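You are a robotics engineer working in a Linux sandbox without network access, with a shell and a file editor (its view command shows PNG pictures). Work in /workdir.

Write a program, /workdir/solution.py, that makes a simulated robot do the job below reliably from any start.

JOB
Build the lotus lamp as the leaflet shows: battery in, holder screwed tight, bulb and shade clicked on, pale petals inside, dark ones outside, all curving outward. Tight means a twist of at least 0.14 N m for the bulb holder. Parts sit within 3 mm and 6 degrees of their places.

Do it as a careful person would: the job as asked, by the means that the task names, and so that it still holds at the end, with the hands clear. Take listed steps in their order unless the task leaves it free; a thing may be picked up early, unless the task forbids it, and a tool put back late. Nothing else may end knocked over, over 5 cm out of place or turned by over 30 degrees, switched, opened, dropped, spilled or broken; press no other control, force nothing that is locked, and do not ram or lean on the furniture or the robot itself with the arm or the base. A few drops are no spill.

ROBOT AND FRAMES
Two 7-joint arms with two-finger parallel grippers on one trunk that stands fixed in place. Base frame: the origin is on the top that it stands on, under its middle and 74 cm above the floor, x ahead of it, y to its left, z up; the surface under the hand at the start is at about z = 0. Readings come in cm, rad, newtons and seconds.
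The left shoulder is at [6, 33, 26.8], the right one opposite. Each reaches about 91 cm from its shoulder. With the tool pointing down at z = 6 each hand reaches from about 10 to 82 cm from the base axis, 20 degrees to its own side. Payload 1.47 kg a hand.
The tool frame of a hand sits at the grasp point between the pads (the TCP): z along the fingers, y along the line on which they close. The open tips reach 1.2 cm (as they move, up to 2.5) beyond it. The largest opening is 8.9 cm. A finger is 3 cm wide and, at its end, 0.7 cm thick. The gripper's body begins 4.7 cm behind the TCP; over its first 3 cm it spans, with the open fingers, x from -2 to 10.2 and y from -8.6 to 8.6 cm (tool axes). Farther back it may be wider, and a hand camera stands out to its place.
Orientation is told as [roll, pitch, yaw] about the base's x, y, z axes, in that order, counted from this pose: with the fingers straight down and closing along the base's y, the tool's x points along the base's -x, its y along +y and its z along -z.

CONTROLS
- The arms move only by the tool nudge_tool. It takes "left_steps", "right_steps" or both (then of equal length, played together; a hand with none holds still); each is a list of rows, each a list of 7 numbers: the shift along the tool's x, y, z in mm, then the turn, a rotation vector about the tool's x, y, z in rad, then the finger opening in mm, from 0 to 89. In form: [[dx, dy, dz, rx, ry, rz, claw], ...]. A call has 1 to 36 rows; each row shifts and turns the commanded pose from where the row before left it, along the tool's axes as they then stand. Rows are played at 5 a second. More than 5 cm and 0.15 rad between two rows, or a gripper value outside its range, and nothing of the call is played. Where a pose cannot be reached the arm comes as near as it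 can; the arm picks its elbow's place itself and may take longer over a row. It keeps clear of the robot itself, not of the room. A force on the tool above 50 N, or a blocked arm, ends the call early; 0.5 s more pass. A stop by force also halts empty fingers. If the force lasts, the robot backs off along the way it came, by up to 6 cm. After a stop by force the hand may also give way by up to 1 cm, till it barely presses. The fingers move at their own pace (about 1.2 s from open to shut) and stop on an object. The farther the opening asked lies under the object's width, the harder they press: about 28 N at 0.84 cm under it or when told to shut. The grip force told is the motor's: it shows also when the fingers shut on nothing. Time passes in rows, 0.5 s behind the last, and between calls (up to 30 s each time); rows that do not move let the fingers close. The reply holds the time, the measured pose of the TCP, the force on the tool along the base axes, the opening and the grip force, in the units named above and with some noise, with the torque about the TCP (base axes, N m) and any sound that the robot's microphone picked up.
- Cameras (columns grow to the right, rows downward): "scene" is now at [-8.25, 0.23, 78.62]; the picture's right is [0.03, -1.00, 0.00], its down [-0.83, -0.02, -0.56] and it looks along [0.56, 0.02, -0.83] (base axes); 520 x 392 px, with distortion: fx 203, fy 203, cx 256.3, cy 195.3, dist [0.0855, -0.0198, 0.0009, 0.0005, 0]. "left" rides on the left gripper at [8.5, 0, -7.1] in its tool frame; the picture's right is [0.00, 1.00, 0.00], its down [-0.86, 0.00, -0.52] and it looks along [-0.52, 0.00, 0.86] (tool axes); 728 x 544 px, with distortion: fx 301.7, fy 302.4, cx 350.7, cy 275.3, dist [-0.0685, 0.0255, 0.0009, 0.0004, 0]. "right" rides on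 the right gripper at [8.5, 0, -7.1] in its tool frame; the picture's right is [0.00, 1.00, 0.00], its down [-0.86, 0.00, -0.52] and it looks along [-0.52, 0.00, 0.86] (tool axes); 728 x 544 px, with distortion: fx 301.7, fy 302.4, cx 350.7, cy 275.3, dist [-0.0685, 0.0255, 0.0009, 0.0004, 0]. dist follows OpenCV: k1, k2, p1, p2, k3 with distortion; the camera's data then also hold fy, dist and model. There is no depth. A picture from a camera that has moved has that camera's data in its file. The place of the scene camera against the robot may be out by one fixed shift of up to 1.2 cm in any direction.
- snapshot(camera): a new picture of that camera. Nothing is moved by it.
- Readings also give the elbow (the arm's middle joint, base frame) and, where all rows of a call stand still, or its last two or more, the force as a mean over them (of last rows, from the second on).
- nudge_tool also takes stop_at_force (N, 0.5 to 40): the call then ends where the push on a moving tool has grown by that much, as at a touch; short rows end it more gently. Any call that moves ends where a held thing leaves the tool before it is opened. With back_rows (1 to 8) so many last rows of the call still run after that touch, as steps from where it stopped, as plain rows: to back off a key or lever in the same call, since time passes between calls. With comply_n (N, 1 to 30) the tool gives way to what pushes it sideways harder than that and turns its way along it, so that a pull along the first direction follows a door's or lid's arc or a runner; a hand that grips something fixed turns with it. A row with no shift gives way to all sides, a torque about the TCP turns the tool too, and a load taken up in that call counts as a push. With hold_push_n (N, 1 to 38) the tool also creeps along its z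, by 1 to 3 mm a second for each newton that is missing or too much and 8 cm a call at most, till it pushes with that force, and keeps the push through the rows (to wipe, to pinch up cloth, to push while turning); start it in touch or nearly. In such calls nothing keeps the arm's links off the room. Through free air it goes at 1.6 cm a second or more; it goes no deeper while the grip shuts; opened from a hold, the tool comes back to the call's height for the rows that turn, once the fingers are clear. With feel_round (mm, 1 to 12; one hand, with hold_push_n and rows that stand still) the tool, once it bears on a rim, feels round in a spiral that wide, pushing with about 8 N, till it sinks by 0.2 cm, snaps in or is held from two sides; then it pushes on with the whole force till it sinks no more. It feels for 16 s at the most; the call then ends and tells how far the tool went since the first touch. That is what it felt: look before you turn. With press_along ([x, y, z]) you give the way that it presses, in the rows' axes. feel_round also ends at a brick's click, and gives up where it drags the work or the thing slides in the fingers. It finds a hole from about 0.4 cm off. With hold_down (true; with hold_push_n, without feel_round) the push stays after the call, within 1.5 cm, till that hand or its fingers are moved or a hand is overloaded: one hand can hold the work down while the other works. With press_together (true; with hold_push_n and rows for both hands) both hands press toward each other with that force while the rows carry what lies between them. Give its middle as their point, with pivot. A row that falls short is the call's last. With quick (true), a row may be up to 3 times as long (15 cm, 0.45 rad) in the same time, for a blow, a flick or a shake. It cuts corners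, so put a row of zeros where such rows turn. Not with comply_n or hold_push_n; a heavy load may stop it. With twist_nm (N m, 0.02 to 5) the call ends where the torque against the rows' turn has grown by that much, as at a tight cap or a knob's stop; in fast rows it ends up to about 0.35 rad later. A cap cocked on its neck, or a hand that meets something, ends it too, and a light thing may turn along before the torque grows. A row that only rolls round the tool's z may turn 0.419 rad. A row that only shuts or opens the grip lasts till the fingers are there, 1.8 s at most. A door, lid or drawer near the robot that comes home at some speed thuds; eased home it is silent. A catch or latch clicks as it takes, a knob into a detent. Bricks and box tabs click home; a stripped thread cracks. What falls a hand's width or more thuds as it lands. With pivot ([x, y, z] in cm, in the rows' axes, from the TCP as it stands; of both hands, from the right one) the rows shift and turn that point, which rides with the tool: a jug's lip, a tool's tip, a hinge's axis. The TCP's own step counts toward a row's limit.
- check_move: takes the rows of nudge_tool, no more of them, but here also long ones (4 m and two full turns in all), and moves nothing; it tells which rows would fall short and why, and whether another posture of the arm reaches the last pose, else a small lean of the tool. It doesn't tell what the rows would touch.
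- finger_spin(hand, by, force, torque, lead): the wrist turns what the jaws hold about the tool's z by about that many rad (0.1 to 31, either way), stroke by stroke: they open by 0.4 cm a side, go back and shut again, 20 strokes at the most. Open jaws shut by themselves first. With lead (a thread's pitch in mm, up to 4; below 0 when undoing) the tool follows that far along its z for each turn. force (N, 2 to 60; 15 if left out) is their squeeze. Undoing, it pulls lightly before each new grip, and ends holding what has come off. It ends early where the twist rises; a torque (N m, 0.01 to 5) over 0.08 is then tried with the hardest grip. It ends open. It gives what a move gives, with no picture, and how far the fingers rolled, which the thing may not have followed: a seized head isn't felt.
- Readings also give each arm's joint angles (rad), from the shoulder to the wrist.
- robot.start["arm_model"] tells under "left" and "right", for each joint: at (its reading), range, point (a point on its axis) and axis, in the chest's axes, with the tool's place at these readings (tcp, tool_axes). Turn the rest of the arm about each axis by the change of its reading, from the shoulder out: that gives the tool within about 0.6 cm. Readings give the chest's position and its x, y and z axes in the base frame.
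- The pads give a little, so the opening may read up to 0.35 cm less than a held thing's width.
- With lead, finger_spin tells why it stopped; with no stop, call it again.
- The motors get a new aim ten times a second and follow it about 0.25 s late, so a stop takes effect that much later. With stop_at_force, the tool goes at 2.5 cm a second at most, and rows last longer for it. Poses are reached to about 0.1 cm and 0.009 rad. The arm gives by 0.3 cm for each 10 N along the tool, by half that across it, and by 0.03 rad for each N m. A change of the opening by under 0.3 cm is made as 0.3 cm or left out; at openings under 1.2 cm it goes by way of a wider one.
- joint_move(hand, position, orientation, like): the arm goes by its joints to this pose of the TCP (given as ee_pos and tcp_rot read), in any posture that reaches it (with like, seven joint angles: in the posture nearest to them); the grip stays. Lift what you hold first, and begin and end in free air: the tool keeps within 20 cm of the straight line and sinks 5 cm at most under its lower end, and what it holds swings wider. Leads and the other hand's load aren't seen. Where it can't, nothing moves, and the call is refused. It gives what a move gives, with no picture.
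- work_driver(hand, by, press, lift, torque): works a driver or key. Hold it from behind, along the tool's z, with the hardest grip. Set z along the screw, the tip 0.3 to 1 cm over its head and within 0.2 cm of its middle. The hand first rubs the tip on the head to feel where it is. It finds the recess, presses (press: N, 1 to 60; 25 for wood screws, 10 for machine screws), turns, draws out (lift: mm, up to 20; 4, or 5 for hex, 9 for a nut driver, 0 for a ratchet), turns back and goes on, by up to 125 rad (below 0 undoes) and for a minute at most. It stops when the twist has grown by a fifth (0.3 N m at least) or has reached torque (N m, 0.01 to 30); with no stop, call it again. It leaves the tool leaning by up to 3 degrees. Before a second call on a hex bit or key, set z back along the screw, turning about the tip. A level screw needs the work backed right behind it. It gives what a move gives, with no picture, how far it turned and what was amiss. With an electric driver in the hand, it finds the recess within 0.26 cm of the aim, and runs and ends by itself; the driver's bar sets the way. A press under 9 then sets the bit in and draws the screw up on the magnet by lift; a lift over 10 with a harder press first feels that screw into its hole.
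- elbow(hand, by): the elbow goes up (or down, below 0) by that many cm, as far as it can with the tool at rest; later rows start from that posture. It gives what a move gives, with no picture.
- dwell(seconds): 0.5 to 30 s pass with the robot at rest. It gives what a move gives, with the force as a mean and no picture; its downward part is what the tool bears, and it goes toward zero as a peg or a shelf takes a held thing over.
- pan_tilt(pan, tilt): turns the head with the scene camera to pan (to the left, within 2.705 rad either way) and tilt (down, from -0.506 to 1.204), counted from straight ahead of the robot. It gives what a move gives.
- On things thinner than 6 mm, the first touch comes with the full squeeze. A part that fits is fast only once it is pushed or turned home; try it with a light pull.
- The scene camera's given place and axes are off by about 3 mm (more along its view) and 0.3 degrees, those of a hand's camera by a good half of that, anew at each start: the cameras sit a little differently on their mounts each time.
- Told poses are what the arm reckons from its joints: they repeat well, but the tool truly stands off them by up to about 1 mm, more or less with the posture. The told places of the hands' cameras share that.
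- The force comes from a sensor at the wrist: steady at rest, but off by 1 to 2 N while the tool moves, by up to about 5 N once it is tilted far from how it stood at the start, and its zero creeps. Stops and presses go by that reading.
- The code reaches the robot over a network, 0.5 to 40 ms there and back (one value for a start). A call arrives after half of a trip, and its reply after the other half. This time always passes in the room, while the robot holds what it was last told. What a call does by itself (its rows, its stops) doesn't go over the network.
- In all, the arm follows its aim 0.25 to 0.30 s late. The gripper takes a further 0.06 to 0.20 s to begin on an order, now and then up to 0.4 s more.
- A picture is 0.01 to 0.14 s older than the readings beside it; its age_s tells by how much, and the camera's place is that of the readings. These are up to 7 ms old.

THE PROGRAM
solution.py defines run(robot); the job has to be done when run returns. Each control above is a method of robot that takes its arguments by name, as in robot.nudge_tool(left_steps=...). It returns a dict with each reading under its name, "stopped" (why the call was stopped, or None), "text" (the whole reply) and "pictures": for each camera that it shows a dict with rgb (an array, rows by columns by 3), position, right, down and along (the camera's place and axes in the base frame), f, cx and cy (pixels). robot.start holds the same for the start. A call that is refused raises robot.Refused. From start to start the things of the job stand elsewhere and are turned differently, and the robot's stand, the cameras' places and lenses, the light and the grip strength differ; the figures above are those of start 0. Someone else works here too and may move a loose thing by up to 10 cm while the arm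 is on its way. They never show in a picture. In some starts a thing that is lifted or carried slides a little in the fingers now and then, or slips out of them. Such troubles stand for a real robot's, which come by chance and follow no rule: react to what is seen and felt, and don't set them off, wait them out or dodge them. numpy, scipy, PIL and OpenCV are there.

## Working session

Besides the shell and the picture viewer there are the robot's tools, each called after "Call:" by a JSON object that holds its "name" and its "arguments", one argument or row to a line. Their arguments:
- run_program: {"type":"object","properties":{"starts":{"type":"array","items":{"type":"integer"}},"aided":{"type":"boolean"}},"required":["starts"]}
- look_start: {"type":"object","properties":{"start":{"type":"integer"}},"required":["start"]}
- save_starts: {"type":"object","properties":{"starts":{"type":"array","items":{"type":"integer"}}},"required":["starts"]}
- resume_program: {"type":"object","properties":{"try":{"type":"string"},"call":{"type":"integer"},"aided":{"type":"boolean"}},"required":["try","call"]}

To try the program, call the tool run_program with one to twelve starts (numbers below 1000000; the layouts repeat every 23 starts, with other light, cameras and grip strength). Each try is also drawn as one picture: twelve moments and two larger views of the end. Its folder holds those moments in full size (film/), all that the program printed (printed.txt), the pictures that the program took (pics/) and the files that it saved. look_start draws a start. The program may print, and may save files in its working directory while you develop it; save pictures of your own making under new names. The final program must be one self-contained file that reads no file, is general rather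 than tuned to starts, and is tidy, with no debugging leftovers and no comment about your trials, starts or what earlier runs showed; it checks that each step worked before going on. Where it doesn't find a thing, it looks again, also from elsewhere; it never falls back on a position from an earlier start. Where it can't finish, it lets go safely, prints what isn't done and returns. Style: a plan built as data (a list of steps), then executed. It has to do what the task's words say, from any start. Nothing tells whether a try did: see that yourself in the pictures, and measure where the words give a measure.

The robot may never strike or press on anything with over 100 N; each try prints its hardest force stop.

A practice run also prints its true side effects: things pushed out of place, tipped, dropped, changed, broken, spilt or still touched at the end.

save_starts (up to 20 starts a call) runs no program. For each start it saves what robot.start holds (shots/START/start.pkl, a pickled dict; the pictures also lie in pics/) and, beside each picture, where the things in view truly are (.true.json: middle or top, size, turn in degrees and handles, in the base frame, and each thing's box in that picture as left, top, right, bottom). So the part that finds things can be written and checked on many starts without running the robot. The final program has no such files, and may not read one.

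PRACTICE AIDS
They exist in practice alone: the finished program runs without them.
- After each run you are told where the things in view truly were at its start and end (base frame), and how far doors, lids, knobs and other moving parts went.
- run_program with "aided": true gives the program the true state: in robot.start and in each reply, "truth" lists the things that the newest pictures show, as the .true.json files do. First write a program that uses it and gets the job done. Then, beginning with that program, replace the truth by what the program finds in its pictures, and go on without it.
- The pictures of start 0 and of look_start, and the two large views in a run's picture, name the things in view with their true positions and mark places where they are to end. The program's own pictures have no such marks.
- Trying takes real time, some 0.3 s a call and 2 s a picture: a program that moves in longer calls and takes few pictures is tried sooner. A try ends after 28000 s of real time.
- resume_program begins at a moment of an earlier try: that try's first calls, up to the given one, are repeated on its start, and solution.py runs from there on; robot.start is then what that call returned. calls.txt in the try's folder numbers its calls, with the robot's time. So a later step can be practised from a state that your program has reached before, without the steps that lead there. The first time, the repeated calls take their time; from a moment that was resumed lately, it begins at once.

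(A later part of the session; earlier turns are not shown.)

Call:
{"name": "run_program", "arguments": {
  "starts": [125,117,139,1002],
  "aided": true
}}

```text
start 125: the program ran to its end; ended at 1925 s after 857 calls; force stops 0; side effects: none; picture: runs/044_start125/film.png
truly, at the start (base frame, cm): battery pack middle [55.9, -22.4, 2.6], turned 25.0 degrees; pale lamp petal middle [59.0, -8.1, 1.4], turned 63.0 degrees; pale lamp petal middle [37.9, -26.3, 2.4], turned -111.0 degrees; pale lamp petal middle [46.0, -37.6, 2.0], turned -173.0 degrees; pale lamp petal middle [61.4, -17.3, 1.3], turned 43.0 degrees; pale lamp petal middle [27.4, -25.3, 0.7], turned -177.0 degrees; pale lamp petal middle [62.2, -37.8, 1.1], turned -34.0 degrees; pale lamp petal middle [36.5, -12.7, 1.4], turned 122.0 degrees; pale lamp petal middle [35.2, -37.2, 1.4], turned -126.0 degrees; dark lamp petal middle [37.5, 46.5, 1.0], turned -45.0 degrees; dark lamp petal middle [61.3, 4.8, 1.5], turned 140.0 degrees; dark lamp petal middle [53.8, 30.3, 3.2], turned 125.0 degrees; dark lamp petal middle [49.3, 22.1, 3.1], turned 83.0 degrees; dark lamp petal middle [37.7, 23.6, 3.1], turned 105.0 degrees; dark lamp petal middle [47.1, 42.4, 1.6], turned -85.0 degrees; dark lamp petal middle [45.6, 14.4, 1.6], turned -107.0 degrees
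truly, at the end (base frame, cm): pale lamp petal middle [59.1, -8.1, 1.4], turned 64.0 degrees; pale lamp petal middle [38.1, -26.3, 2.4], turned -112.0 degrees; pale lamp petal middle [46.1, -38.0, 1.9], turned -173.0 degrees; pale lamp petal middle [61.7, -17.3, 1.2], turned 47.0 degrees; pale lamp petal middle [27.2, -25.3, 0.7], turned -178.0 degrees; pale lamp petal middle [62.2, -37.8, 1.0], turned -35.0 degrees; pale lamp petal middle [36.5, -12.7, 1.4], turned 122.0 degrees; pale lamp petal middle [35.2, -37.5, 1.2], turned -131.0 degrees; dark lamp petal middle [37.6, 46.4, 1.0], turned -46.0 degrees; dark lamp petal middle [61.3, 4.9, 1.5], turned 139.0 degrees; dark lamp petal middle [54.1, 30.2, 3.1], turned 127.0 degrees; dark lamp petal middle [49.3, 22.2, 3.1], turned 84.0 degrees; dark lamp petal middle [58.3, 49.7, 0.7], turned -164.0 degrees; dark lamp petal middle [47.2, 42.4, 1.6], turned -85.0 degrees; dark lamp petal middle [45.7, 14.4, 1.6], turned -107.0 degrees; dark lamp petal middle [28.0, 37.8, 1.4], turned 21.0 degrees
3 steps 15 troubles  Not done: bulb clicked on, shade clicked on. RES end cpu541 mem285

start 117: the program ran to its end; ended at 1813 s after 546 calls; force stops 0; side effects: none; picture: runs/044_start117/film.png
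truly, at the start (base frame, cm): battery pack middle [63.0, -26.2, 2.6], turned 26.0 degrees; pale lamp petal middle [28.4, -28.5, 1.1], turned 163.0 degrees; pale lamp petal middle [58.8, -43.6, 1.3], turned 109.0 degrees; pale lamp petal middle [63.3, -20.3, 1.1], turned 35.0 degrees; pale lamp petal middle [52.3, -32.7, 3.1], turned 172.0 degrees; pale lamp petal middle [52.7, -43.0, 1.9], turned 91.0 degrees; pale lamp petal middle [49.3, -36.0, 1.9], turned 93.0 degrees; pale lamp petal middle [32.2, -16.6, 1.4], turned -141.0 degrees; pale lamp petal middle [36.6, -38.7, 1.4], turned -178.0 degrees; dark lamp petal middle [60.3, 11.9, 4.5], turned 12.0 degrees; dark lamp petal middle [55.5, 42.2, 1.0], turned 23.0 degrees; dark lamp petal middle [41.3, 35.9, 2.3], turned 157.0 degrees; dark lamp petal middle [35.3, 11.5, 1.6], turned 81.0 degrees; dark lamp petal middle [35.0, 28.2, 2.9], turned -10.0 degrees; dark lamp petal middle [37.0, 31.1, 1.6], turned -98.0 degrees; dark lamp petal middle [33.7, 17.0, 7.1], turned 90.0 degrees
truly, at the end (base frame, cm): battery pack middle [43.9, -3.2, 4.6], turned -43.0 degrees; pale lamp petal middle [28.1, -28.5, 1.0], turned 161.0 degrees; pale lamp petal middle [58.9, -44.3, 1.0], turned 115.0 degrees; pale lamp petal middle [63.6, -20.3, 1.0], turned 40.0 degrees; pale lamp petal middle [52.2, -32.9, 3.1], turned 174.0 degrees; pale lamp petal middle [52.7, -43.8, 1.6], turned 83.0 degrees; pale lamp petal middle [49.3, -35.7, 1.5], turned 99.0 degrees; pale lamp petal middle [32.2, -16.5, 1.4], turned -141.0 degrees; pale lamp petal middle [36.6, -38.7, 1.4], turned -178.0 degrees; dark lamp petal middle [60.4, 11.5, 4.2], turned 12.0 degrees; dark lamp petal middle [55.6, 42.2, 1.0], turned 22.0 degrees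; dark lamp petal middle [41.1, 36.2, 2.2], turned 160.0 degrees; dark lamp petal middle [35.3, 11.5, 1.6], turned 81.0 degrees; dark lamp petal middle [35.0, 28.5, 2.9], turned -10.0 degrees; dark lamp petal middle [36.9, 31.0, 1.6], turned -99.0 degrees; dark lamp petal middle [33.7, 17.0, 7.1], turned 90.0 degrees
2 steps 11 troubles  Not done: holder screwed tight, bulb clicked on, shade click RES end cpu331 mem242

start 139: the program ran to its end; ended at 3300 s after 1020 calls; force stops 0; side effects: none; picture: runs/044_start139/film.png
truly, at the start (base frame, cm): battery pack middle [48.2, -42.4, 1.5], turned -3.0 degrees; pale lamp petal middle [52.4, -10.4, 1.4], turned -139.0 degrees; pale lamp petal middle [38.4, -10.8, 1.4], turned -141.0 degrees; pale lamp petal middle [47.5, -22.2, 1.4], turned -10.0 degrees; pale lamp petal middle [61.9, -5.7, 1.4], turned -151.0 degrees; pale lamp petal middle [27.1, -25.3, 1.0], turned -14.0 degrees; pale lamp petal middle [58.5, -31.7, 1.4], turned -117.0 degrees; pale lamp petal middle [47.5, -30.4, 1.4], turned 87.0 degrees; pale lamp petal middle [62.8, -20.0, 1.4], turned 166.0 degrees; dark lamp petal middle [42.2, 45.5, 1.0], turned -27.0 degrees; dark lamp petal middle [50.1, 30.0, 7.1], turned 90.0 degrees; dark lamp petal middle [32.0, 44.6, 1.1], turned -19.0 degrees; dark lamp petal middle [48.7, 41.7, 1.7], turned 87.0 degrees; dark lamp petal middle [31.0, 32.5, 1.6], turned -23.0 degrees; dark lamp petal middle [39.7, 26.1, 2.3], turned 164.0 degrees; dark lamp petal middle [31.4, 20.1, 3.4], turned 60.0 degrees
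truly, at the end (base frame, cm): battery pack middle [42.9, 1.3, 4.6], turned -12.0 degrees; pale lamp petal middle [52.5, -10.5, 1.4], turned -138.0 degrees; pale lamp petal middle [38.4, -10.8, 1.4], turned -141.0 degrees; pale lamp petal middle [47.6, -22.2, 1.4], turned -10.0 degrees; pale lamp petal middle [61.9, -5.7, 1.4], turned -151.0 degrees; pale lamp petal middle [26.6, -25.2, 0.6], turned -6.0 degrees; pale lamp petal middle [58.6, -31.7, 1.4], turned -117.0 degrees; pale lamp petal middle [47.5, -30.5, 1.4], turned 87.0 degrees; pale lamp petal middle [63.3, -20.2, 1.2], turned 159.0 degrees; dark lamp petal middle [41.9, 45.6, 1.0], turned -27.0 degrees; dark lamp petal middle [50.1, 30.0, 7.1], turned 90.0 degrees; dark lamp petal middle [32.0, 44.8, 1.0], turned -18.0 degrees; dark lamp petal middle [49.0, 41.8, 1.6], turned 87.0 degrees; dark lamp petal middle [31.0, 32.6, 1.6], turned -24.0 degrees; dark lamp petal middle [39.8, 26.1, 1.6], turned 169.0 degrees; dark lamp petal middle [32.2, 19.6, 2.1], turned 43.0 degrees
2 steps 11 troubles  Not done: holder screwed tight, bulb clicked on, shade click RES end cpu118 mem240

start 1002: the program ran to its end; ended at 2815 s after 958 calls; force stops 0; side effects: none; picture: runs/044_start1002/film.png
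truly, at the start (base frame, cm): battery pack middle [58.1, 4.4, 2.6], turned -29.0 degrees; pale lamp petal middle [59.9, -9.9, 1.4], turned -44.0 degrees; pale lamp petal middle [55.2, -25.7, 2.3], turned -101.0 degrees; pale lamp petal middle [30.4, -36.6, 1.2], turned 25.0 degrees; pale lamp petal middle [29.0, -21.1, 1.4], turned 105.0 degrees; pale lamp petal middle [39.8, -12.4, 1.4], turned 22.0 degrees; pale lamp petal middle [54.8, -16.5, 2.3], turned 25.0 degrees; pale lamp petal middle [36.4, -34.5, 1.4], turned -157.0 degrees; pale lamp petal middle [27.4, -28.8, 1.1], turned -96.0 degrees; dark lamp petal middle [50.7, 13.2, 3.6], turned 149.0 degrees; dark lamp petal middle [50.0, 30.0, 7.1], turned 90.0 degrees; dark lamp petal middle [35.8, 27.9, 3.2], turned -142.0 degrees; dark lamp petal middle [40.9, 22.4, 3.1], turned 132.0 degrees; dark lamp petal middle [62.9, 9.1, 1.5], turned 160.0 degrees; dark lamp petal middle [47.5, 34.5, 2.4], turned 161.0 degrees; dark lamp petal middle [33.6, 22.0, 7.1], turned 90.0 degrees
truly, at the end (base frame, cm): pale lamp petal middle [60.3, -9.7, 1.4], turned -43.0 degrees; pale lamp petal middle [55.4, -25.6, 2.2], turned -99.0 degrees; pale lamp petal middle [30.3, -36.8, 1.2], turned 26.0 degrees; pale lamp petal middle [28.5, -21.2, 1.3], turned 104.0 degrees; pale lamp petal middle [39.8, -12.4, 1.4], turned 22.0 degrees; pale lamp petal middle [55.2, -16.4, 2.2], turned 23.0 degrees; pale lamp petal middle [36.4, -34.5, 1.4], turned -157.0 degrees; pale lamp petal middle [27.4, -28.8, 1.1], turned -96.0 degrees; dark lamp petal middle [51.3, 14.2, 2.3], turned 149.0 degrees; dark lamp petal middle [50.1, 30.0, 7.1], turned 90.0 degrees; dark lamp petal middle [35.8, 27.6, 3.2], turned -143.0 degrees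; dark lamp petal middle [41.1, 22.3, 3.1], turned 138.0 degrees; dark lamp petal middle [62.7, 9.1, 1.5], turned 158.0 degrees; dark lamp petal middle [47.9, 34.6, 1.6], turned 170.0 degrees; dark lamp petal middle [33.7, 22.0, 7.1], turned 90.0 degrees; dark lamp petal middle [30.2, 45.2, 1.0], turned 79.0 degrees
4 steps 11 troubles  The lamp is built. RES end cpu130 mem252
```

```bash
cd /workdir; for s in 125 117 139 1002; do echo == $s; grep -E "====|!!!!|RES drag |put_down|Not done|built|tighten|take_back" runs/044_start$s/log.txt | cut -c1-150 | head -42; done
```

```text
== 125
RES ==== battery in t55.6 n51 cpu57
RES ==== holder screwed tight t137.9 n86 cpu59
RES !!!! Changed the holder is not where it was 
RES tighten False
RES tighten False
RES tighten False
RES tighten False
RES tighten False
RES take_back (np.float64(0.07186452883691885), 'does not come tight at its height')
RES !!!! Misfit the holder does not come tight at its height 
RES tighten False
RES tighten False
RES tighten False
RES tighten False
RES tighten False
RES take_back (np.float64(0.08183987878810761), 'does not come tight at its height')
RES !!!! Misfit the holder does not come tight at its height 
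RES tighten False
RES tighten False
RES tighten False
RES tighten False
RES tighten False
RES take_back (np.float64(0.08180811677583577), 'does not come tight at its height')
RES !!!! Misfit the holder does not come tight at its height 
RES put_down {}
RES tighten False
RES tighten False
RES tighten False
RES tighten False
RES tighten True
RES ==== bulb clicked on t1068.6 n383 cpu86
RES put_down {'across': False}
RES put_down {'across': True}
RES take_back (np.float64(-0.8282323200871708), 'does not click')
RES !!!! Changed the bulb does not click 
RES !!!! Missing no bulb is to be seen 
RES !!!! Missing no bulb is to be seen 
RES !!!! Missing no bulb is to be seen 
RES !!!! Missing no bulb is to be seen 
RES !!!! Missing no bulb is to be seen 
RES !!!! Missing no bulb is to be seen 
RES !!!! Missing no bulb is to be seen 
== 117
RES ==== battery in t57.1 n52 cpu60
RES ==== holder screwed tight t166.8 n101 cpu63
RES !!!! Changed the holder is not where it was 
RES tighten False
RES tighten False
RES tighten False
RES tighten False
RES tighten False
RES take_back (np.float64(0.045133166598866126), 'does not come tight at its height')
RES !!!! Misfit the holder does not come tight at its height 
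RES !!!! Awkward the right hand finds no way to the lamp 
RES put_down {}
RES !!!! Trouble there is no place to put the holder down 
RES put_down {}
RES tighten False
RES tighten False
RES tighten False
RES tighten False
RES tighten False
RES take_back (np.float64(0.05509236426388853), 'does not come tight at its height')
RES !!!! Misfit the holder does not come tight at its height 
RES tighten False
RES tighten False
RES tighten False
RES tighten False
RES tighten False
RES take_back (np.float64(0.08504496284279028), 'does not come tight at its height')
RES !!!! Misfit the holder does not come tight at its height 
RES !!!! Awkward the right hand finds no way to the lamp 
RES put_down {}
RES !!!! Trouble there is no place to put the holder down 
RES put_down {}
RES tighten False
RES tighten False
RES tighten False
RES tighten False
RES tighten False
RES take_back (np.float64(0.05501378726320638), 'does not come tight at its height')
RES !!!! Misfit the holder does not come tight at its height 
RES tighten False
RES tighten False
RES tighten False
== 139
RES ==== battery in t52.0 n50 cpu48
RES ==== holder screwed tight t205.0 n128 cpu57
RES tighten False
RES tighten False
RES tighten False
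RES tighten False
RES tighten False
RES take_back (np.float64(0.07645651468500247), 'does not come tight at its height')
RES !!!! Misfit the holder does not come tight at its height 
RES tighten False
RES tighten False
RES tighten False
RES tighten False
RES tighten False
RES take_back (np.float64(0.0764186724046052), 'does not come tight at its height')
RES !!!! Misfit the holder does not come tight at its height 
RES tighten False
RES tighten False
RES tighten False
RES tighten False
RES tighten False
RES take_back (np.float64(0.0763733393882795), 'does not come tight at its height')
RES !!!! Misfit the holder does not come tight at its height 
RES put_down {}
RES tighten False
RES tighten False
RES tighten False
RES tighten False
RES tighten False
RES take_back (np.float64(0.08633103240002882), 'does not come tight at its height')
RES !!!! Misfit the holder does not come tight at its height 
RES tighten False
RES tighten False
RES tighten False
RES tighten False
RES tighten False
RES take_back (np.float64(0.06628955938673187), 'does not come tight at its height')
RES !!!! Misfit the holder does not come tight at its height 
RES tighten False
RES tighten False
RES tighten False
RES tighten False
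== 1002
RES ==== battery in t55.4 n50 cpu55
RES ==== holder screwed tight t141.3 n87 cpu58
RES tighten False
RES tighten False
RES tighten False
RES tighten False
RES tighten False
RES take_back (np.float64(0.12903564814939372), 'does not come tight at its height')
RES !!!! Misfit the holder does not come tight at its height 
RES tighten False
RES tighten False
RES tighten False
RES tighten False
RES tighten False
RES take_back (np.float64(0.10899655079468573), 'does not come tight at its height')
RES !!!! Misfit the holder does not come tight at its height 
RES tighten False
RES tighten False
RES tighten False
RES tighten False
RES tighten False
RES take_back (np.float64(0.1089412271298329), 'does not come tight at its height')
RES !!!! Misfit the holder does not come tight at its height 
RES put_down {}
RES tighten False
RES tighten False
RES tighten False
RES tighten False
RES tighten False
RES take_back (np.float64(0.11884533208827541), 'does not come tight at its height')
RES !!!! Misfit the holder does not come tight at its height 
RES tighten False
RES tighten False
RES tighten False
RES tighten False
RES tighten False
RES take_back (np.float64(0.10879502138033814), 'does not come tight at its height')
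RES !!!! Misfit the holder does not come tight at its height 
RES tighten False
RES tighten False
RES tighten False
RES tighten False
```

```bash
cd /workdir; n=$(grep -n "finge " runs/044_start139/log.txt | head -1 | cut -d: -f1); sed -n "$n,$((n+75))p" runs/044_start139/log.txt | cut -c1-260; echo; n=$(grep -n "tighten True" runs/044_start125/log.txt | head -1 | cut -d: -f1); sed -n "$((n-22)),$((n+2))p" runs/044_start125/log.txt | cut -c1-230
```

```text
#152 t308.6 finge R [44.05, 2.04, 8.06] [0.016, 0.0, 1.197] F[0.0, 0.0, 0.4] w7.08 g0.0 T-0.01 {'by': 15.5, 'force': 25, 'torque': 0.25, 'lead': np.float64(2.0)} fingers rolled: 15.499 | strokes: 6
#153 t310.9 nudge R [44.11, 2.01, 8.13] [-0.007, -0.01, -2.533] F[0.0, 0.0, 0.2] w7.08 g0.0 T-0.02  
#154 t312.9 nudge R [44.06, 2.08, 8.17] [-0.011, -0.01, -2.539] F[0.3, 2.6, 0.1] w4.76 g22.1 T0.0  
RES   squeeze True w4.76/4.80 g22.1
#155 t319.0 nudge R [44.03, 2.03, 8.06] [0.004, -0.003, 1.344] F[0.0, 0.9, -3.0] w4.76 g21.5 T-0.03 {'twist_nm': 0.1} 
#156 t321.0 nudge R [44.11, 2.03, 8.11] [0.012, -0.002, 1.344] F[-0.1, 0.1, 0.3] w6.96 g0.0 T0.0  
RES tighten False
#157 t323.3 nudge R [44.1, 1.96, 8.13] [-0.012, -0.012, -2.51] F[0.0, 0.1, 0.2] w6.96 g0.0 T-0.02  
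#158 t325.3 nudge R [44.04, 2.04, 8.17] [-0.014, -0.012, -2.517] F[-0.4, 0.6, 0.4] w4.76 g22.3 T0.01  
RES   squeeze True w4.76/4.80 g22.3
#159 t327.4 nudge R [44.03, 2.03, 8.14] [-0.012, -0.016, -3.138] F[-0.3, 0.2, 0.1] w4.76 g21.4 T-0.15 {'twist_nm': 0.1} stopped in row 8 (right hand): the torque grew by the amount asked; the commanded pose is now the measured one
#160 t328.1 nudge R [44.03, 2.03, 8.14] [-0.012, -0.015, 3.105] F[0.1, -0.1, 0.3] w4.76 g21.6 T0.15  
#161 t329.3 nudge R [44.03, 2.03, 8.13] [-0.012, -0.015, 3.105] F[-0.1, 0.0, 0.2] w6.96 g0.0 T-0.02  
RES tighten False
#162 t330.4 nudge R [43.99, 2.04, 8.12] [-0.017, -0.006, -2.421] F[-0.2, 0.3, 0.3] w6.96 g0.0 T-0.01  
#163 t332.4 nudge R [44.03, 2.02, 8.14] [-0.018, -0.004, -2.422] F[0.0, 0.2, 0.4] w4.76 g22.0 T-0.03  
RES   squeeze True w4.76/4.80 g22.0
#164 t333.1 nudge R [44.03, 2.02, 8.14] [-0.018, -0.005, -2.436] F[-0.3, 0.2, 0.5] w4.76 g22.0 T-0.17 {'twist_nm': 0.1} stopped in row 2 (right hand): the torque grew by the amount asked; the commanded pose is now the measured one
#165 t333.9 nudge R [44.02, 2.02, 8.14] [-0.018, -0.005, -2.47] F[0.2, 0.0, 0.2] w4.76 g21.5 T0.18  
#166 t335.1 nudge R [44.02, 2.02, 8.13] [-0.018, -0.005, -2.478] F[0.0, 0.1, 0.3] w7.0 g0.0 T-0.01  
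RES tighten False
#167 t335.8 nudge R [44.01, 2.03, 8.13] [-0.017, -0.005, -2.372] F[0.0, 0.0, 0.3] w7.0 g0.0 T-0.02  
#168 t337.7 nudge R [44.02, 2.02, 8.13] [-0.016, -0.005, -2.372] F[0.0, -0.1, 0.6] w4.8 g21.6 T-0.02  
RES   squeeze True w4.8/4.80 g21.6
#169 t338.5 nudge R [44.02, 2.02, 8.13] [-0.016, -0.005, -2.383] F[-0.2, 0.4, 0.3] w4.8 g21.6 T-0.19 {'twist_nm': 0.1} stopped in row 2 (right hand): the torque grew by the amount asked; the commanded pose is now the measured one
#170 t339.3 nudge R [44.02, 2.02, 8.13] [-0.016, -0.005, -2.423] F[0.1, -0.1, 0.3] w4.8 g22.4 T0.2  
#171 t340.4 nudge R [44.01, 2.02, 8.13] [-0.016, -0.005, -2.431] F[-0.2, 0.1, 0.2] w7.0 g0.1 T-0.02  
RES tighten False
#172 t341.2 nudge R [44.01, 2.02, 8.12] [-0.016, -0.005, -2.366] F[-0.3, 0.1, 0.2] w7.0 g0.0 T-0.02  
#173 t343.1 nudge R [44.01, 2.01, 8.13] [-0.016, -0.005, -2.366] F[-0.2, 0.0, 0.3] w4.8 g21.6 T-0.02  
RES   squeeze True w4.8/4.80 g21.6
#174 t343.9 nudge R [44.01, 2.01, 8.13] [-0.016, -0.005, -2.386] F[-0.2, 0.4, 0.2] w4.8 g22.1 T-0.23 {'twist_nm': 0.1} stopped in row 2 (right hand): the torque grew by the amount asked; the commanded pose is now the measured one
#175 t344.7 nudge R [44.01, 2.01, 8.13] [-0.016, -0.005, -2.421] F[0.2, -0.1, 0.2] w4.8 g22.3 T0.23  
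#176 t345.8 nudge R [44.01, 2.01, 8.12] [-0.016, -0.005, -2.429] F[-0.1, 0.2, 0.2] w7.0 g0.0 T-0.02  
RES tighten False
#177 t347.4 nudge R [44.13, 1.95, 13.1] [-0.016, -0.003, -2.429] F[-0.2, 0.0, 0.3] w7.0 g0.0 T-0.01  
#178 t348.7 nudge R [44.04, 1.95, 17.1] [-0.016, -0.003, -2.429] F[0.0, 0.0, 0.3] w8.88 g0.2 T-0.01  
#179 snap right cpu60
RES base moved [0.03 0.03 0.  ] [0. 0. 0.] 
#180 t349.9 nudge R [44.12, 2.06, 13.89] [-0.003, -0.002, -2.421] F[-0.1, 0.1, 0.3] w8.88 g0.1 T-0.01  
#181 t352.2 nudge R [44.12, 2.06, 13.85] [-0.003, -0.002, -2.421] F[-0.1, 0.0, 0.3] w0.0 g23.4 T-0.01  
#182 t356.5 nudge R [44.12, 2.09, 10.45] [-0.003, 0.0, -2.421] F[0.1, 0.3, 0.7] w0.0 g22.8 T-0.02 {'stop_at_force': 4} stopped in row 19 (right hand): the force on the tool changed by as much as was asked; the commanded pose now lies on the row's line, as far 
RES   feel short0.88 F[0.1 0.3 0.7]
#183 t357.4 nudge R [44.12, 2.09, 10.45] [-0.003, 0.0, -2.421] F[-0.8, -0.5, 2.8] w0.0 g22.2 T-0.02  
#184 t358.4 nudge R [44.12, 2.09, 10.45] [-0.002, 0.0, -2.421] F[-2.3, -1.9, 6.6] w0.0 g22.0 T-0.03  
RES   bear [0.04 0.02 0.88] F[-2.3 -1.9  6.6]
#185 t359.8 nudge R [44.08, 2.05, 11.37] [-0.003, 0.0, -2.421] F[-0.3, 0.0, 0.2] w0.0 g22.7 T-0.01  
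#186 t360.7 nudge R [44.06, 2.03, 15.66] [-0.003, -0.002, -2.421] F[-0.1, 0.0, 0.3] w0.0 g22.3 T-0.02  
#187 t362.5 nudge R [44.07, 2.04, 15.69] [-0.003, 0.0, -2.421] F[-0.1, 0.2, 0.3] w6.76 g0.0 T-0.02  
RES   touch height0.08 snaps0
RES take_back (np.float64(0.07645651468500247), 'does not come tight at its height')
#188 t367.2 nudge R [44.09, 2.07, 8.07] [-0.003, 0.0, -2.412] F[0.0, 0.1, 0.3] w6.76 g0.1 T-0.01 {'stop_at_force': 4} 
RES   feel short0.00 F[0.  0.1 0.3]
#189 t436.3 finge R [44.02, 2.08, 8.98] [-0.007, -0.004, 0.911] F[0.0, 0.0, 0.4] w7.08 g0.0 T0.0 {'by': -30, 'force': 25, 'torque': 0.75, 'lead': np.float64(-2.0)} fingers rolled: -15.882 | strokes: 6
#190 t438.4 nudge R [44.02, 2.08, 8.99] [-0.007, -0.004, 0.911] F[-0.1, -0.1, 0.6] w4.8 g21.7 T0.0  
RES   squeeze True w4.8/4.80 g21.7
#191 t439.5 nudge R [43.98, 2.03, 8.99] [-0.007, -0.002, 0.911] F[-1.5, -1.9, 0.9] w4.8 g22.1 T0.0 {'stop_at_force': 5} stopped in row 3 (right hand): the force on the tool changed by as much as was asked; the commanded pose now lies on the row's line, as far 
#192 t440.7 nudge R [44.01, 2.07, 9.01] [-0.007, -0.002, 0.911] F[0.1, -0.1, 0.4] w6.8 g0.0 T-0.01  
#193 t442.2 nudge R [44.13, 2.18, 8.02] [-0.005, 0.0, 0.911] F[0.0, -0.1, 0.3] w6.8 g0.1 T-0.01 {'stop_at_force': 4} 
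RES   feel short0.00 F[ 0.  -0.1  0.3]
#194 t460.5 finge R [43.83, 1.88, 8.7] [0.002, -0.005, 0.915] F[0.1, -0.2, 0.0] w4.76 g27.7 T0.0 {'by': -30, 'force': 25, 'torque': 0.75, 'lead': np.float64(-2.0)} fingers rolled: -3.142 | strokes: 2 | stopped: it has come off its thread and is still held
#195 t461.2 nudge R [43.83, 1.87, 8.69] [0.004, -0.005, 0.915] F[0.1, -0.1, -0.1] w4.76 g27.6 T-0.01  
RES   squeeze True w4.76/4.80 g27.6
#196 t462.8 nudge R [43.84, 1.92, 9.73] [0.002, -0.005, 0.915] F[0.2, -0.1, -0.1] w4.76 g27.4 T-0.01 {'stop_at_force': 5} 
#197 t464.6 nudge R [43.87, 1.87, 13.28] [0.002, -0.005, 0.915] F[0.2, 0.0, 0.0] w4.76 g27.1 T-0.01  
#198 t466.3 nudge R [44.07, 2.01, 20.49] [0.002, 0.004, 0.915] F[0.1, -0.1, -0.3] w4.76 g27.2 T-0.01  
holder screwed tight: the holder does not come tight at its height
RES !!!! Misfit the holder does not come tight at its height 
RES look_for_base
#199 t469.1 joint R [39.99, -37.96, 28.01] [0.0, -0.002, -1.082] F[0.0, 0.0, 0.1] w4.76 g27.8 q[ 0.4 -0.5 -0.4  2.3 -0.2  1.3 -2. ]  
#200 t471.1 joint L [43.96, 7.43, 21.15] [-0.002, 0.339, 1.569] F[-0.3, 0.0, 0.4] w8.84 g0.0 q[ 1.2 -0.2 -0.7  2.3  0.2  0.8 -1.2]  
#201 snap left cpu60
RES base moved [0.02 0.   0.  ] [ 0. -0. -0.] 
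RES show ()
#202 t472.7 joint L [39.9, 37.96, 27.98] [0.0, 0.006, 1.999] F[-0.2, -0.1, 0.3] w8.84 g0.0 q[ 0.5 -0.5 -0.5  2.3 -0.3  1.3 -1. ]  
#203 t474.0 joint R [44.05, -9.81, 23.84] [-0.003, 0.0, -0.539] F[0.3, 0.2, 0.0] w4.76 g27.0 q[ 0.7 -0.1 -0.2  2.1 -0.   1.1 -2. ]  

#357 t1035.2 nudge R [43.94, 1.92, 8.12] [-0.012, -0.009, 3.002] F[-0.6, 0.0, 0.1] w4.81 g26.9 T0.17  
#358 t1036.4 nudge R [43.95, 1.92, 8.11] [-0.012, -0.008, 2.99] F[-0.1, -0.1, 0.0] w7.0 g0.0 T0.01  
RES tighten False
#359 t1037.5 nudge R [43.95, 1.93, 8.15] [-0.012, 0.0, -2.447] F[0.3, -0.4, 0.0] w7.0 g0.1 T0.0  
#360 t1039.4 nudge R [43.97, 1.91, 8.18] [-0.013, 0.0, -2.454] F[-0.6, -1.3, 2.5] w4.75 g27.3 T-0.01  
RES   squeeze True w4.75/4.80 g27.3
#361 t1040.2 nudge R [43.97, 1.91, 8.18] [-0.014, 0.0, -2.464] F[0.0, -0.3, 0.6] w4.75 g27.1 T-0.14 {'twist_nm': 0.1} stopped in row 2 (right hand): the torque grew by the amount asked; the commanded pose is now the measured one
#362 t1041.0 nudge R [43.97, 1.91, 8.18] [-0.014, 0.0, -2.506] F[0.2, -0.3, 0.3] w4.75 g27.8 T0.21  
#363 t1042.3 nudge R [43.97, 1.91, 8.18] [-0.014, 0.0, -2.515] F[-0.1, 0.0, 0.1] w6.97 g0.0 T0.01  
RES tighten False
#364 t1043.1 nudge R [43.96, 1.91, 8.17] [-0.012, 0.0, -2.402] F[-0.1, -0.1, 0.1] w6.97 g0.1 T0.0  
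#365 t1045.0 nudge R [43.97, 1.9, 8.17] [-0.012, 0.0, -2.403] F[-0.1, 0.0, 0.3] w4.75 g27.5 T0.01  
RES   squeeze True w4.75/4.80 g27.5
#366 t1045.8 nudge R [43.97, 1.9, 8.17] [-0.012, 0.0, -2.42] F[-0.3, 0.0, 0.1] w4.75 g27.3 T-0.22 {'twist_nm': 0.1} stopped in row 2 (right hand): the torque grew by the amount asked; the commanded pose is now the measured one
#367 t1046.6 nudge R [43.97, 1.91, 8.17] [-0.012, 0.0, -2.459] F[0.0, -0.4, 0.2] w4.75 g27.5 T0.24  
#368 t1047.7 nudge R [43.97, 1.9, 8.17] [-0.012, 0.0, -2.468] F[-0.2, -0.2, 0.1] w7.0 g0.1 T0.01  
RES tighten False
#369 t1048.5 nudge R [43.96, 1.91, 8.16] [-0.012, 0.0, -2.396] F[0.0, -0.2, 0.0] w7.0 g0.0 T0.01  
#370 t1050.3 nudge R [43.97, 1.9, 8.17] [-0.012, 0.0, -2.396] F[-0.1, -0.5, 0.4] w4.81 g27.1 T0.01  
RES   squeeze True w4.81/4.80 g27.1
#371 t1051.2 nudge R [43.97, 1.9, 8.17] [-0.012, 0.0, -2.422] F[-0.4, -0.2, 0.2] w4.81 g27.5 T-0.24 {'twist_nm': 0.1} stopped in row 2 (right hand): the torque grew by the amount asked; the commanded pose is now the measured one
#372 t1052.3 nudge R [43.97, 1.9, 8.16] [-0.012, 0.0, -2.414] F[-0.2, -0.3, 0.1] w7.0 g0.0 T0.01  
RES tighten True
#373 t1053.9 nudge R [44.02, 1.85, 13.15] [-0.012, 0.002, -2.414] F[0.0, -0.3, -0.1] w7.0 g0.0 T0.01  
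#374 t1055.2 nudge R [44.04, 1.84, 17.13] [-0.012, 0.002, -2.414] F[-0.1, -0.4, 0.2] w8.87 g0.0 T0.01  
```

```bash
cd /workdir; n=$(grep -n "==== bulb" runs/044_start125/log.txt | head -1 | cut -d: -f1); sed -n "$n,\$p" runs/044_start125/log.txt | grep -v -E "best_of|snap " | cut -c1-190 | awk '/Missing/{exit} {print}' | grep -v -E "^#[0-9]+ t[0-9.]+ joint" | head -170
```

```text
RES ==== bulb clicked on t1068.6 n383 cpu86
RES pick left dark petal [37.73 23.62  3.  ] w5.4/6.2 at[-0.    1.18  6.42] tilt0.01 m1.48 endFalse
RES   pick s0.87 fill0.85 d[ 0.24 -0.09  0.07] r[-0. -1. -1.] err[-0.03 -0.08 -0.02] dtilt-0 dyaw-1
RES   pick s0.57 fill0.80 d[ 0.07  0.01 -0.1 ] r[17.  2.  5.] err[-0.04 -0.09 -0.45] dtilt56 dyaw180
#387 t1074.8 nudge L [38.05, 23.81, 14.69] [-0.005, 0.002, 0.271] F[-0.4, -0.5, -0.7] w6.19 g0.0 T-0.01  
#388 t1076.2 nudge L [38.36, 23.59, 8.28] [0.014, 0.0, 0.271] F[-0.5, -0.6, -0.7] w6.19 g0.1 T-0.02  
RES   pick s0.86 fill0.87 d[0.   0.   0.02] r[-0.  0.  1.] err[-0.03 -0.08 -0.01] dtilt-0 dyaw-0
RES   pick s0.54 fill0.79 d[-0.01  0.   -0.18] r[20.  1.  2.] err[-0.12 -0.1  -0.52] dtilt59 dyaw179
#390 t1077.1 nudge L [38.3, 23.67, 7.29] [0.004, -0.007, 0.27] F[-0.5, -0.2, -0.6] w6.19 g0.0 T-0.01  
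#391 t1080.0 nudge L [38.33, 23.69, 3.84] [0.004, -0.007, 0.27] F[-0.4, -0.5, -0.6] w6.19 g0.1 T-0.01 {'stop_at_force': 4} 
RES   feel short0.00 F[-0.4 -0.5 -0.6]
#392 t1081.9 nudge L [38.33, 23.69, 3.85] [0.004, -0.007, 0.27] F[-0.5, -0.7, -0.4] w5.27 g7.5 T-0.02  
RES   squeeze True w5.27/5.40 g7.5
#393 t1083.3 nudge L [38.35, 23.6, 5.81] [0.002, -0.009, 0.272] F[-0.5, -0.8, -0.8] w5.27 g7.7 T-0.02 {'stop_at_force': 7} 
#394 t1084.6 nudge L [38.03, 23.78, 15.72] [-0.005, -0.002, 0.27] F[-0.9, -0.5, -1.1] w5.27 g8.0 T-0.02  
RES put_down {'across': False}
#396 t1088.3 nudge L [57.92, 50.41, 7.12] [-0.005, 0.002, 1.838] F[-0.5, -0.6, -1.2] w5.27 g7.9 T-0.01  
#397 t1091.5 nudge L [58.01, 50.43, 3.07] [-0.005, 0.002, 1.836] F[-0.5, -0.8, -1.0] w5.27 g7.9 T-0.01 {'stop_at_force': 3} 
RES   feel short0.00 F[-0.5 -0.8 -1. ]
#398 t1092.6 nudge L [58.0, 50.43, 3.06] [-0.005, 0.002, 1.836] F[-0.5, -0.7, -0.9] w6.52 g0.1 T-0.01  
#399 t1094.0 nudge L [57.99, 50.38, 15.07] [-0.007, 0.0, 1.836] F[0.2, -0.9, -0.8] w6.52 g0.0 T-0.01  
#400 t1096.2 nudge L [56.15, 43.61, 23.62] [0.101, 0.028, 0.819] F[-0.5, -0.9, -0.9] w8.87 g0.0 T-0.03  
#402 t1098.0 nudge L [60.92, 45.26, 23.56] [0.011, 0.044, 1.576] F[-0.3, -0.3, -0.5] w8.87 g0.1 T-0.02  
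#404 t1099.9 nudge L [56.95, 55.73, 21.84] [-0.052, 0.276, 2.341] F[-0.1, -1.0, -0.9] w8.87 g0.0 T0.04  
#406 t1101.3 nudge L [48.49, 55.77, 21.3] [-0.176, 0.384, 2.295] F[-0.1, -0.8, -0.7] w8.87 g0.1 T0.04  
RES stock [58.17 49.99] [0, 0, 1, 1, 8, 8] cpu90 mem239
RES pick left bulb [32.44 21.69  2.05] w1.9/3.3 at[-1.81 -0.08  3.06] tilt0.30 m1.24 endFalse
RES   pick s0.59 fill0.77 d[-0.04  0.07 -0.04] r[ 1. -0.  0.] 
RES   pick s0.29 fill0.37 d[-0.67  0.47 -0.38] r[-1.  1.  0.] 
#410 t1109.1 nudge L [34.3, 20.42, 14.25] [0.0, -0.302, 2.55] F[-0.4, -0.6, -0.8] w3.28 g0.0 T-0.05  
#411 t1110.5 nudge L [32.7, 21.59, 8.06] [0.002, -0.309, 2.526] F[-0.6, -0.7, -0.9] w3.28 g0.0 T-0.06  
RES   pick s0.53 fill0.73 d[-0.02 -0.01 -0.06] r[ 0. -3.  0.] 
RES   pick s0.26 fill0.37 d[-0.63  0.48 -0.26] r[ 3. -1. -0.] 
#413 t1111.3 nudge L [32.62, 21.55, 7.01] [-0.003, -0.351, 2.527] F[-0.5, -0.4, -0.7] w3.28 g0.1 T-0.05  
#414 t1114.3 nudge L [31.63, 22.28, 3.74] [-0.004, -0.349, 2.529] F[-0.7, 0.2, 0.4] w3.28 g0.1 T-0.06 {'stop_at_force': 4} 
RES   feel short0.00 F[-0.7  0.2  0.4]
#415 t1115.4 nudge L [31.63, 22.25, 3.78] [-0.002, -0.349, 2.529] F[-0.6, -0.4, -0.7] w1.87 g18.6 T-0.05  
RES   squeeze True w1.87/1.94 g18.6
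#416 t1116.8 nudge L [31.71, 22.26, 5.73] [-0.004, -0.349, 2.529] F[-0.3, -0.4, -1.1] w1.87 g18.8 T-0.04 {'stop_at_force': 7} 
#417 t1117.9 nudge L [34.27, 20.44, 15.31] [0.0, -0.304, 2.552] F[-0.3, -0.2, -1.2] w1.87 g18.5 T-0.04  
RES put_down {'across': True}
#418 t1120.4 nudge L [57.12, 12.08, 15.61] [0.002, -0.304, 3.072] F[-0.3, -0.4, -1.1] w1.87 g18.4 T-0.04  
#419 t1121.5 nudge L [57.1, 12.06, 7.67] [0.0, -0.298, 3.074] F[-0.8, -0.5, -0.9] w1.87 g18.3 T-0.04  
#420 t1125.0 nudge L [57.13, 12.03, 3.74] [0.0, -0.298, 3.074] F[-0.3, -0.5, -0.4] w1.87 g18.2 T-0.04 {'stop_at_force': 3} stopped in row 13 (left hand): the force on the tool changed by as 
RES   feel short0.03 F[-0.3 -0.5 -0.4]
#421 t1126.2 nudge L [57.13, 12.02, 3.73] [0.0, -0.298, 3.074] F[-0.3, -0.6, -0.8] w3.08 g0.0 T-0.04  
#422 t1127.7 nudge L [58.85, 11.91, 15.52] [0.0, -0.298, 3.074] F[-0.4, -0.7, -0.4] w3.08 g0.0 T-0.05  
#424 t1133.2 nudge L [57.94, 6.02, 22.39] [0.11, 0.194, 0.037] F[-0.3, -0.5, -1.0] w8.87 g0.0 T-0.04  
#428 t1136.8 nudge L [60.86, 23.49, 20.91] [0.012, 0.454, 1.576] F[-0.3, -0.6, -0.9] w8.87 g0.0 T0.01  
#430 t1138.8 nudge L [56.37, 21.8, 21.77] [-0.194, 0.307, 0.719] F[-0.5, -0.7, -1.2] w8.87 g0.0 T0.01  
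RES stock [58.11 11.92] [0, 0, 1, 1, 8, 8] cpu111 mem239
RES pick left bulb [58.17 11.83  1.83] w1.6/3.0 at[-1.83  0.49  0.27] tilt0.00 m1.74 endFalse
RES   pick s0.63 fill0.81 d[ 0.02  0.05 -0.08] r[0. 3. 0.] 
RES   pick s0.25 fill0.38 d[-0.86  0.06 -0.15] r[ 1. -2.  0.] 
#434 t1163.5 nudge L [60.35, 11.7, 14.44] [0.0, -0.003, 3.084] F[-0.4, -0.8, -1.0] w2.95 g0.1 T-0.02  
#435 t1164.8 nudge L [60.11, 11.76, 7.97] [0.003, 0.042, 3.093] F[-0.6, -0.8, -0.8] w2.95 g0.0 T0.0  
RES   pick s0.61 fill0.78 d[-0.   -0.04  0.04] r[-0.  1.  0.] 
RES   pick s0.27 fill0.38 d[-0.87  0.03 -0.06] r[-1. -1. -0.] 
#437 t1165.7 nudge L [60.06, 11.77, 7.05] [0.004, 0.058, 3.101] F[-0.3, -0.7, -0.8] w2.95 g0.0 T-0.01  
#438 t1168.6 nudge L [60.23, 11.74, 3.57] [0.004, 0.056, 3.101] F[-0.3, -0.8, -0.7] w2.95 g0.0 T0.0 {'stop_at_force': 4} 
RES   feel short0.00 F[-0.3 -0.8 -0.7]
#439 t1170.5 nudge L [60.22, 11.74, 3.56] [0.004, 0.056, 3.101] F[-0.2, -0.7, -0.7] w1.6 g16.5 T0.0  
RES   squeeze True w1.6/1.62 g16.5
#440 t1171.9 nudge L [60.24, 11.76, 5.52] [0.004, 0.058, 3.101] F[-0.4, -0.6, -1.1] w1.6 g16.7 T-0.01 {'stop_at_force': 7} 
#441 t1173.2 nudge L [60.3, 11.73, 15.51] [0.004, -0.004, 3.079] F[-0.4, -0.5, -1.1] w1.6 g16.6 T-0.01  
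RES hand_over
RES   hand_over.make_out 1v s0.29 foot[-0.04  0.32 -0.02] r[15. -1.  9.] 
#446 t1180.2 nudge R [44.09, 10.76, 32.22] [-0.005, -0.784, 1.572] F[0.1, -0.2, 0.0] w8.84 g0.2 T0.0  
RES   measure.make_out 1v s0.30 foot[-0.01  0.27  0.01] r[15. -1.  9.] 
RES   measure.make_out 1v s0.72 foot[-0.09  0.04  0.01] r[15. -1.  3.] 
RES   measure.make_out 2v s0.51 foot[-0.11  0.29  0.02] r[14. -0.  9.] 
RES   measure.make_out 2v s0.50 foot[-0.1   0.03  0.07] r[-1. -0.  0.] 
RES   measure.make_out 2v s0.49 foot[-0.15  0.27  0.  ] r[-1.  0.  7.] 
#448 t1183.0 nudge R [42.93, 12.56, 28.92] [-0.714, -0.262, 2.661] F[0.0, -0.2, 0.0] w3.6 g0.1 T-0.02  
RES   measure.make_out 1v s0.27 foot[-0.05  0.06 -0.1 ] r[-1.  2.  1.] 
RES   measure.make_out 1v s0.74 foot[-0.03 -0.03 -0.01] r[-0.  1. -1.] 
RES   measure.make_out 1v s0.88 foot[ 0.  -0.1  0.1] r[ 0. -1. -3.] 
RES   measure.make_out 3v s0.60 foot[0.01 0.   0.06] r[-0. -1. -0.] 
RES   measure.make_out 3v s0.60 foot[ 0.03 -0.06  0.14] r[ 1. -2. -1.] 
RES   measure.make_out 3v s0.60 foot[0.02 0.02 0.06] r[ 0. -1.  0.] 
RES   measure.make_out 3v s0.60 foot[ 0.    0.07 -0.02] r[-1.  0.  2.] 
#450 t1184.1 nudge R [43.35, 14.42, 27.04] [-0.701, -0.253, 2.662] F[0.3, 0.1, -0.1] w3.6 g0.2 T0.03  
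#451 t1187.1 nudge R [43.88, 17.28, 23.87] [-0.701, -0.253, 2.662] F[0.1, -0.2, -0.1] w3.6 g0.0 T0.0 {'stop_at_force': 4} 
RES   feel short0.00 F[ 0.1 -0.2 -0.1]
#452 t1189.0 nudge R [43.86, 17.29, 23.85] [-0.701, -0.253, 2.662] F[0.1, -0.3, 0.1] w1.93 g15.9 T-0.03  
RES   squeeze True w1.93/2.00 g15.9
#453 t1190.1 nudge L [44.07, 21.55, 22.08] [0.004, -0.681, -1.572] F[-0.5, -0.6, -1.0] w3.08 g0.1 T0.04  
#454 t1190.9 nudge L [44.02, 23.41, 24.44] [0.005, -0.681, -1.572] F[-0.5, -0.7, -1.3] w3.08 g0.1 T0.03  
#455 t1192.0 nudge L [44.03, 26.57, 28.33] [0.0, -0.681, -1.571] F[-0.6, -0.7, -1.1] w8.84 g0.1 T0.04  
RES   measure.make_out 1v s0.53 foot[-0.26  0.09 -0.27] r[ -6.  -0. 120.] 
RES   measure.make_out 1v s0.48 foot[-0.27 -0.03  0.07] r[ -6.  -4. 120.] 
RES   measure.make_out 2v s0.45 foot[-0.24 -0.01 -0.19] r[ -9.  -6. 120.] 
RES   measure.make_out 2v s0.46 foot[-0.03 -0.09  0.06] r[ 2. -6. -0.] 
RES   measure.make_out 2v s0.45 foot[-0.03  0.01 -0.25] r[-0. -4. -0.] 
#458 t1194.7 nudge L [39.98, 38.04, 28.01] [0.005, -0.002, -1.881] F[-0.5, -0.5, -1.0] w8.84 g0.0 T-0.01  
RES bring n458
#459 t1197.2 nudge R [43.6, 1.72, 14.07] [0.0, 0.155, -2.798] F[-0.2, -0.2, 0.1] w1.93 g16.0 T-0.01  
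RES   look_ahead.steady 1v s0.46 foot[-0.   -0.01 -0.01] r[0. 0. 0.] 
RES   look_ahead.steady 1v s0.49 foot[ 0.02 -0.04 -0.05] r[ 1. -0.  0.] 
RES base moved [-0.  0.  0.] [ 0. -0.  0.] 
#461 t1198.3 nudge R [43.61, 1.79, 13.31] [0.009, 0.154, -2.798] F[0.0, -0.1, 0.0] w1.93 g16.5 T-0.01  
RES   look_ahead.steady 1v s0.36 foot[ 0.   -0.    0.01] r[-0. -0. -0.] 
RES   look_ahead.steady 1v s0.39 foot[ 0.03  0.   -0.02] r[-0. -0.  0.] 
RES base moved [-0.01 -0.02 -0.  ] [0. 0. 0.] 
#463 t1199.5 nudge R [43.55, 1.78, 14.1] [0.0, 0.155, -2.798] F[-0.2, 0.1, 0.1] w1.93 g16.5 T-0.01  
RES show ()
#464 t1200.9 nudge R [43.59, -10.07, 24.2] [0.003, 0.148, 3.14] F[-0.3, 0.1, 0.0] w1.93 g16.5 T-0.02  
RES   measure.make_out 1v s0.47 foot[-0.07 -0.04 -0.05] r[ 1. -1. -0.] 
RES   measure.make_out 1v s0.38 foot[-0.42  0.04  0.7 ] r[-1. -3.  0.] 
RES   measure.make_out 2v s0.36 foot[-0.16  0.03  0.12] r[-0.  0. -0.] 
RES   measure.make_out 2v s0.38 foot[0.   0.01 0.1 ] r[-0.  1. -0.] 
RES   measure.make_out 2v s0.36 foot[-0.01 -0.08 -0.21] r[ 2.  6. -0.] 
#469 t1208.6 nudge R [43.72, 1.82, 14.26] [0.002, 0.15, -2.798] F[-0.3, -0.3, 0.0] w1.93 g16.5 T0.0  
RES   look_ahead.steady 1v s0.43 foot[ 0.   -0.02  0.  ] r[-0. -0.  0.] 
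RES   look_ahead.steady 1v s0.56 foot[-1.17 -0.11 -0.43] r[  2. -29.   1.] 
RES base moved [0.01 0.07 0.  ] [ 0. -0.  0.] 
RES show ()
#471 t1211.1 nudge R [43.13, -9.43, 24.08] [0.04, 0.654, 2.625] F[-0.2, -0.1, 0.4] w1.93 g16.5 T-0.04  
RES   measure.make_out 1v s0.57 foot[-0.05 -0.03 -0.07] r[ 1. -0.  1.] 
RES   measure.make_out 1v s0.43 foot[-0.64 -0.14 -0.19] r[  2. -15.   2.] 
RES   measure.make_out 2v s0.51 foot[-0.51  0.12  0.27] r[-1. -3. -1.] 
RES   measure.make_out 2v s0.39 foot[-0.42 -0.11  0.04] r[ 1. -6.  1.] 
RES   measure.make_out 2v s0.45 foot[-0.01 -0.11 -0.06] r[2. 2. 3.] 
#476 t1222.2 nudge R [42.79, 2.24, 14.39] [0.017, 0.71, 3.0] F[-0.3, 0.2, 0.4] w1.93 g15.5 T-0.07  
RES   look_ahead.steady 1v s0.50 foot[ 0.03 -0.06  0.02] r[-0. -0.  0.] 
RES   look_ahead.steady 1v s0.54 foot[ 0.4  -0.03  0.25] r[-0.  9.  0.] 
RES base moved [-0.08 -0.04 -0.  ] [-0. -0. -0.] 
#478 t1223.3 nudge R [42.72, 2.08, 13.61] [0.017, 0.71, 3.0] F[0.0, 0.1, 0.2] w1.93 g16.6 T-0.08  
RES   look_ahead.steady 1v s0.50 foot[-0. -0. -0.] r[0. 0. 0.] 
RES   look_ahead.steady 1v s0.45 foot[-0.01 -0.01 -0.01] r[0. 0. 0.] 
RES base moved [-0. -0.  0.] [-0. -0. -0.] 
#480 t1224.4 nudge R [42.7, 2.1, 13.38] [0.017, 0.71, 3.0] F[0.0, 0.0, 0.3] w1.93 g16.4 T-0.07  
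#481 t1225.2 nudge R [42.73, 2.13, 12.95] [0.019, 0.71, 3.0] F[-0.1, -0.1, 0.4] w1.93 g16.4 T-0.06  
#482 t1227.6 nudge R [42.74, 2.12, 11.75] [0.017, 0.711, 3.0] F[-0.3, 0.2, 0.5] w1.87 g16.1 T-0.08 {'stop_at_force': 4} stopped in row 9 (right hand): the force on the tool changed by as muc
RES   feel short0.49 F[-0.3  0.2  0.5]
#483 t1228.5 nudge R [42.75, 2.12, 11.74] [0.017, 0.712, 2.998] F[-0.3, -0.3, 2.6] w1.87 g16.5 T-0.1  
#484 t1229.5 nudge R [42.69, 2.18, 11.67] [0.018, 0.714, 2.999] F[-2.1, -1.0, 5.5] w1.87 g16.0 T-0.1  
RES   bear [-0.11  0.04  0.41] F[-2.1 -1.   5.5]
RES   lowered [ 0.11 -0.01  0.06] F[-2.1 -1.   5.5] w1.87
#485 t1231.1 nudge R [42.68, 2.17, 11.66] [0.018, 0.714, 2.999] F[-0.1, 0.0, 0.3] w3.08 g0.1 T-0.07  
#486 t1232.6 nudge R [39.5, 2.67, 15.2] [0.018, 0.714, 2.999] F[-0.1, 0.0, 0.2] w3.08 g0.1 T-0.07  
#487 t1233.9 nudge R [39.53, 2.64, 19.25] [0.016, 0.71, 3.0] F[-0.1, -0.2, 0.2] w8.87 g0.1 T-0.05  
RES base moved [ 0.08 -0.02  0.  ] [-0. -0. -0.] 
#489 t1235.7 nudge R [43.98, 1.9, 16.15] [0.002, -0.002, 2.998] F[-0.2, -0.3, -0.2] w8.87 g0.0 T-0.01  
#490 t1237.7 nudge R [44.03, 1.88, 16.18] [0.0, -0.002, 2.998] F[-0.2, -0.1, 0.0] w0.0 g22.4 T0.0  
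#491 t1241.2 nudge R [44.02, 1.88, 13.31] [0.002, -0.002, 2.998] F[-0.3, -0.3, -0.1] w0.0 g23.1 T-0.01 {'stop_at_force': 4} 
RES   feel short0.00 F[-0.3 -0.3 -0.1]
RES   bear [-0.06 -0.03 -0.03] F[-0.3 -0.3 -0.1]
#492 t1242.8 nudge R [44.01, 1.89, 15.15] [0.0, -0.002, 2.998] F[-0.1, -0.2, -0.2] w0.0 g22.7 T0.0  
#493 t1243.7 nudge R [43.97, 1.94, 17.97] [0.0, -0.002, 2.998] F[-0.2, -0.4, -0.3] w0.0 g23.3 T0.0  
#494 t1245.3 nudge R [43.97, 1.82, 17.86] [0.0, -0.002, 2.998] F[-0.1, -0.2, -0.3] w4.0 g0.2 T0.0  
RES   touch height-0.83 snaps0
RES take_back (np.float64(-0.8282323200871708), 'does not click')
bulb clicked on: the bulb does not click
RES !!!! Changed the bulb does not click 
#498 t1252.1 nudge L [44.13, 0.12, 22.32] [-0.019, 0.204, 2.347] F[-0.5, -0.7, -1.0] w8.84 g0.0 T0.01  
#500 t1254.1 nudge L [42.4, 7.99, 21.96] [0.12, 0.256, -3.1] F[-0.7, -0.8, -1.0] w8.84 g0.1 T0.02  
#502 t1255.3 nudge L [33.97, 8.06, 21.13] [0.122, 0.423, -3.096] F[-0.5, -0.7, -0.8] w8.84 g0.1 T0.04  
RES stock [43.84  2.01] [0, 0, 0, 1, 8, 8] cpu122 mem239
bulb clicked on: no bulb is to be seen
```

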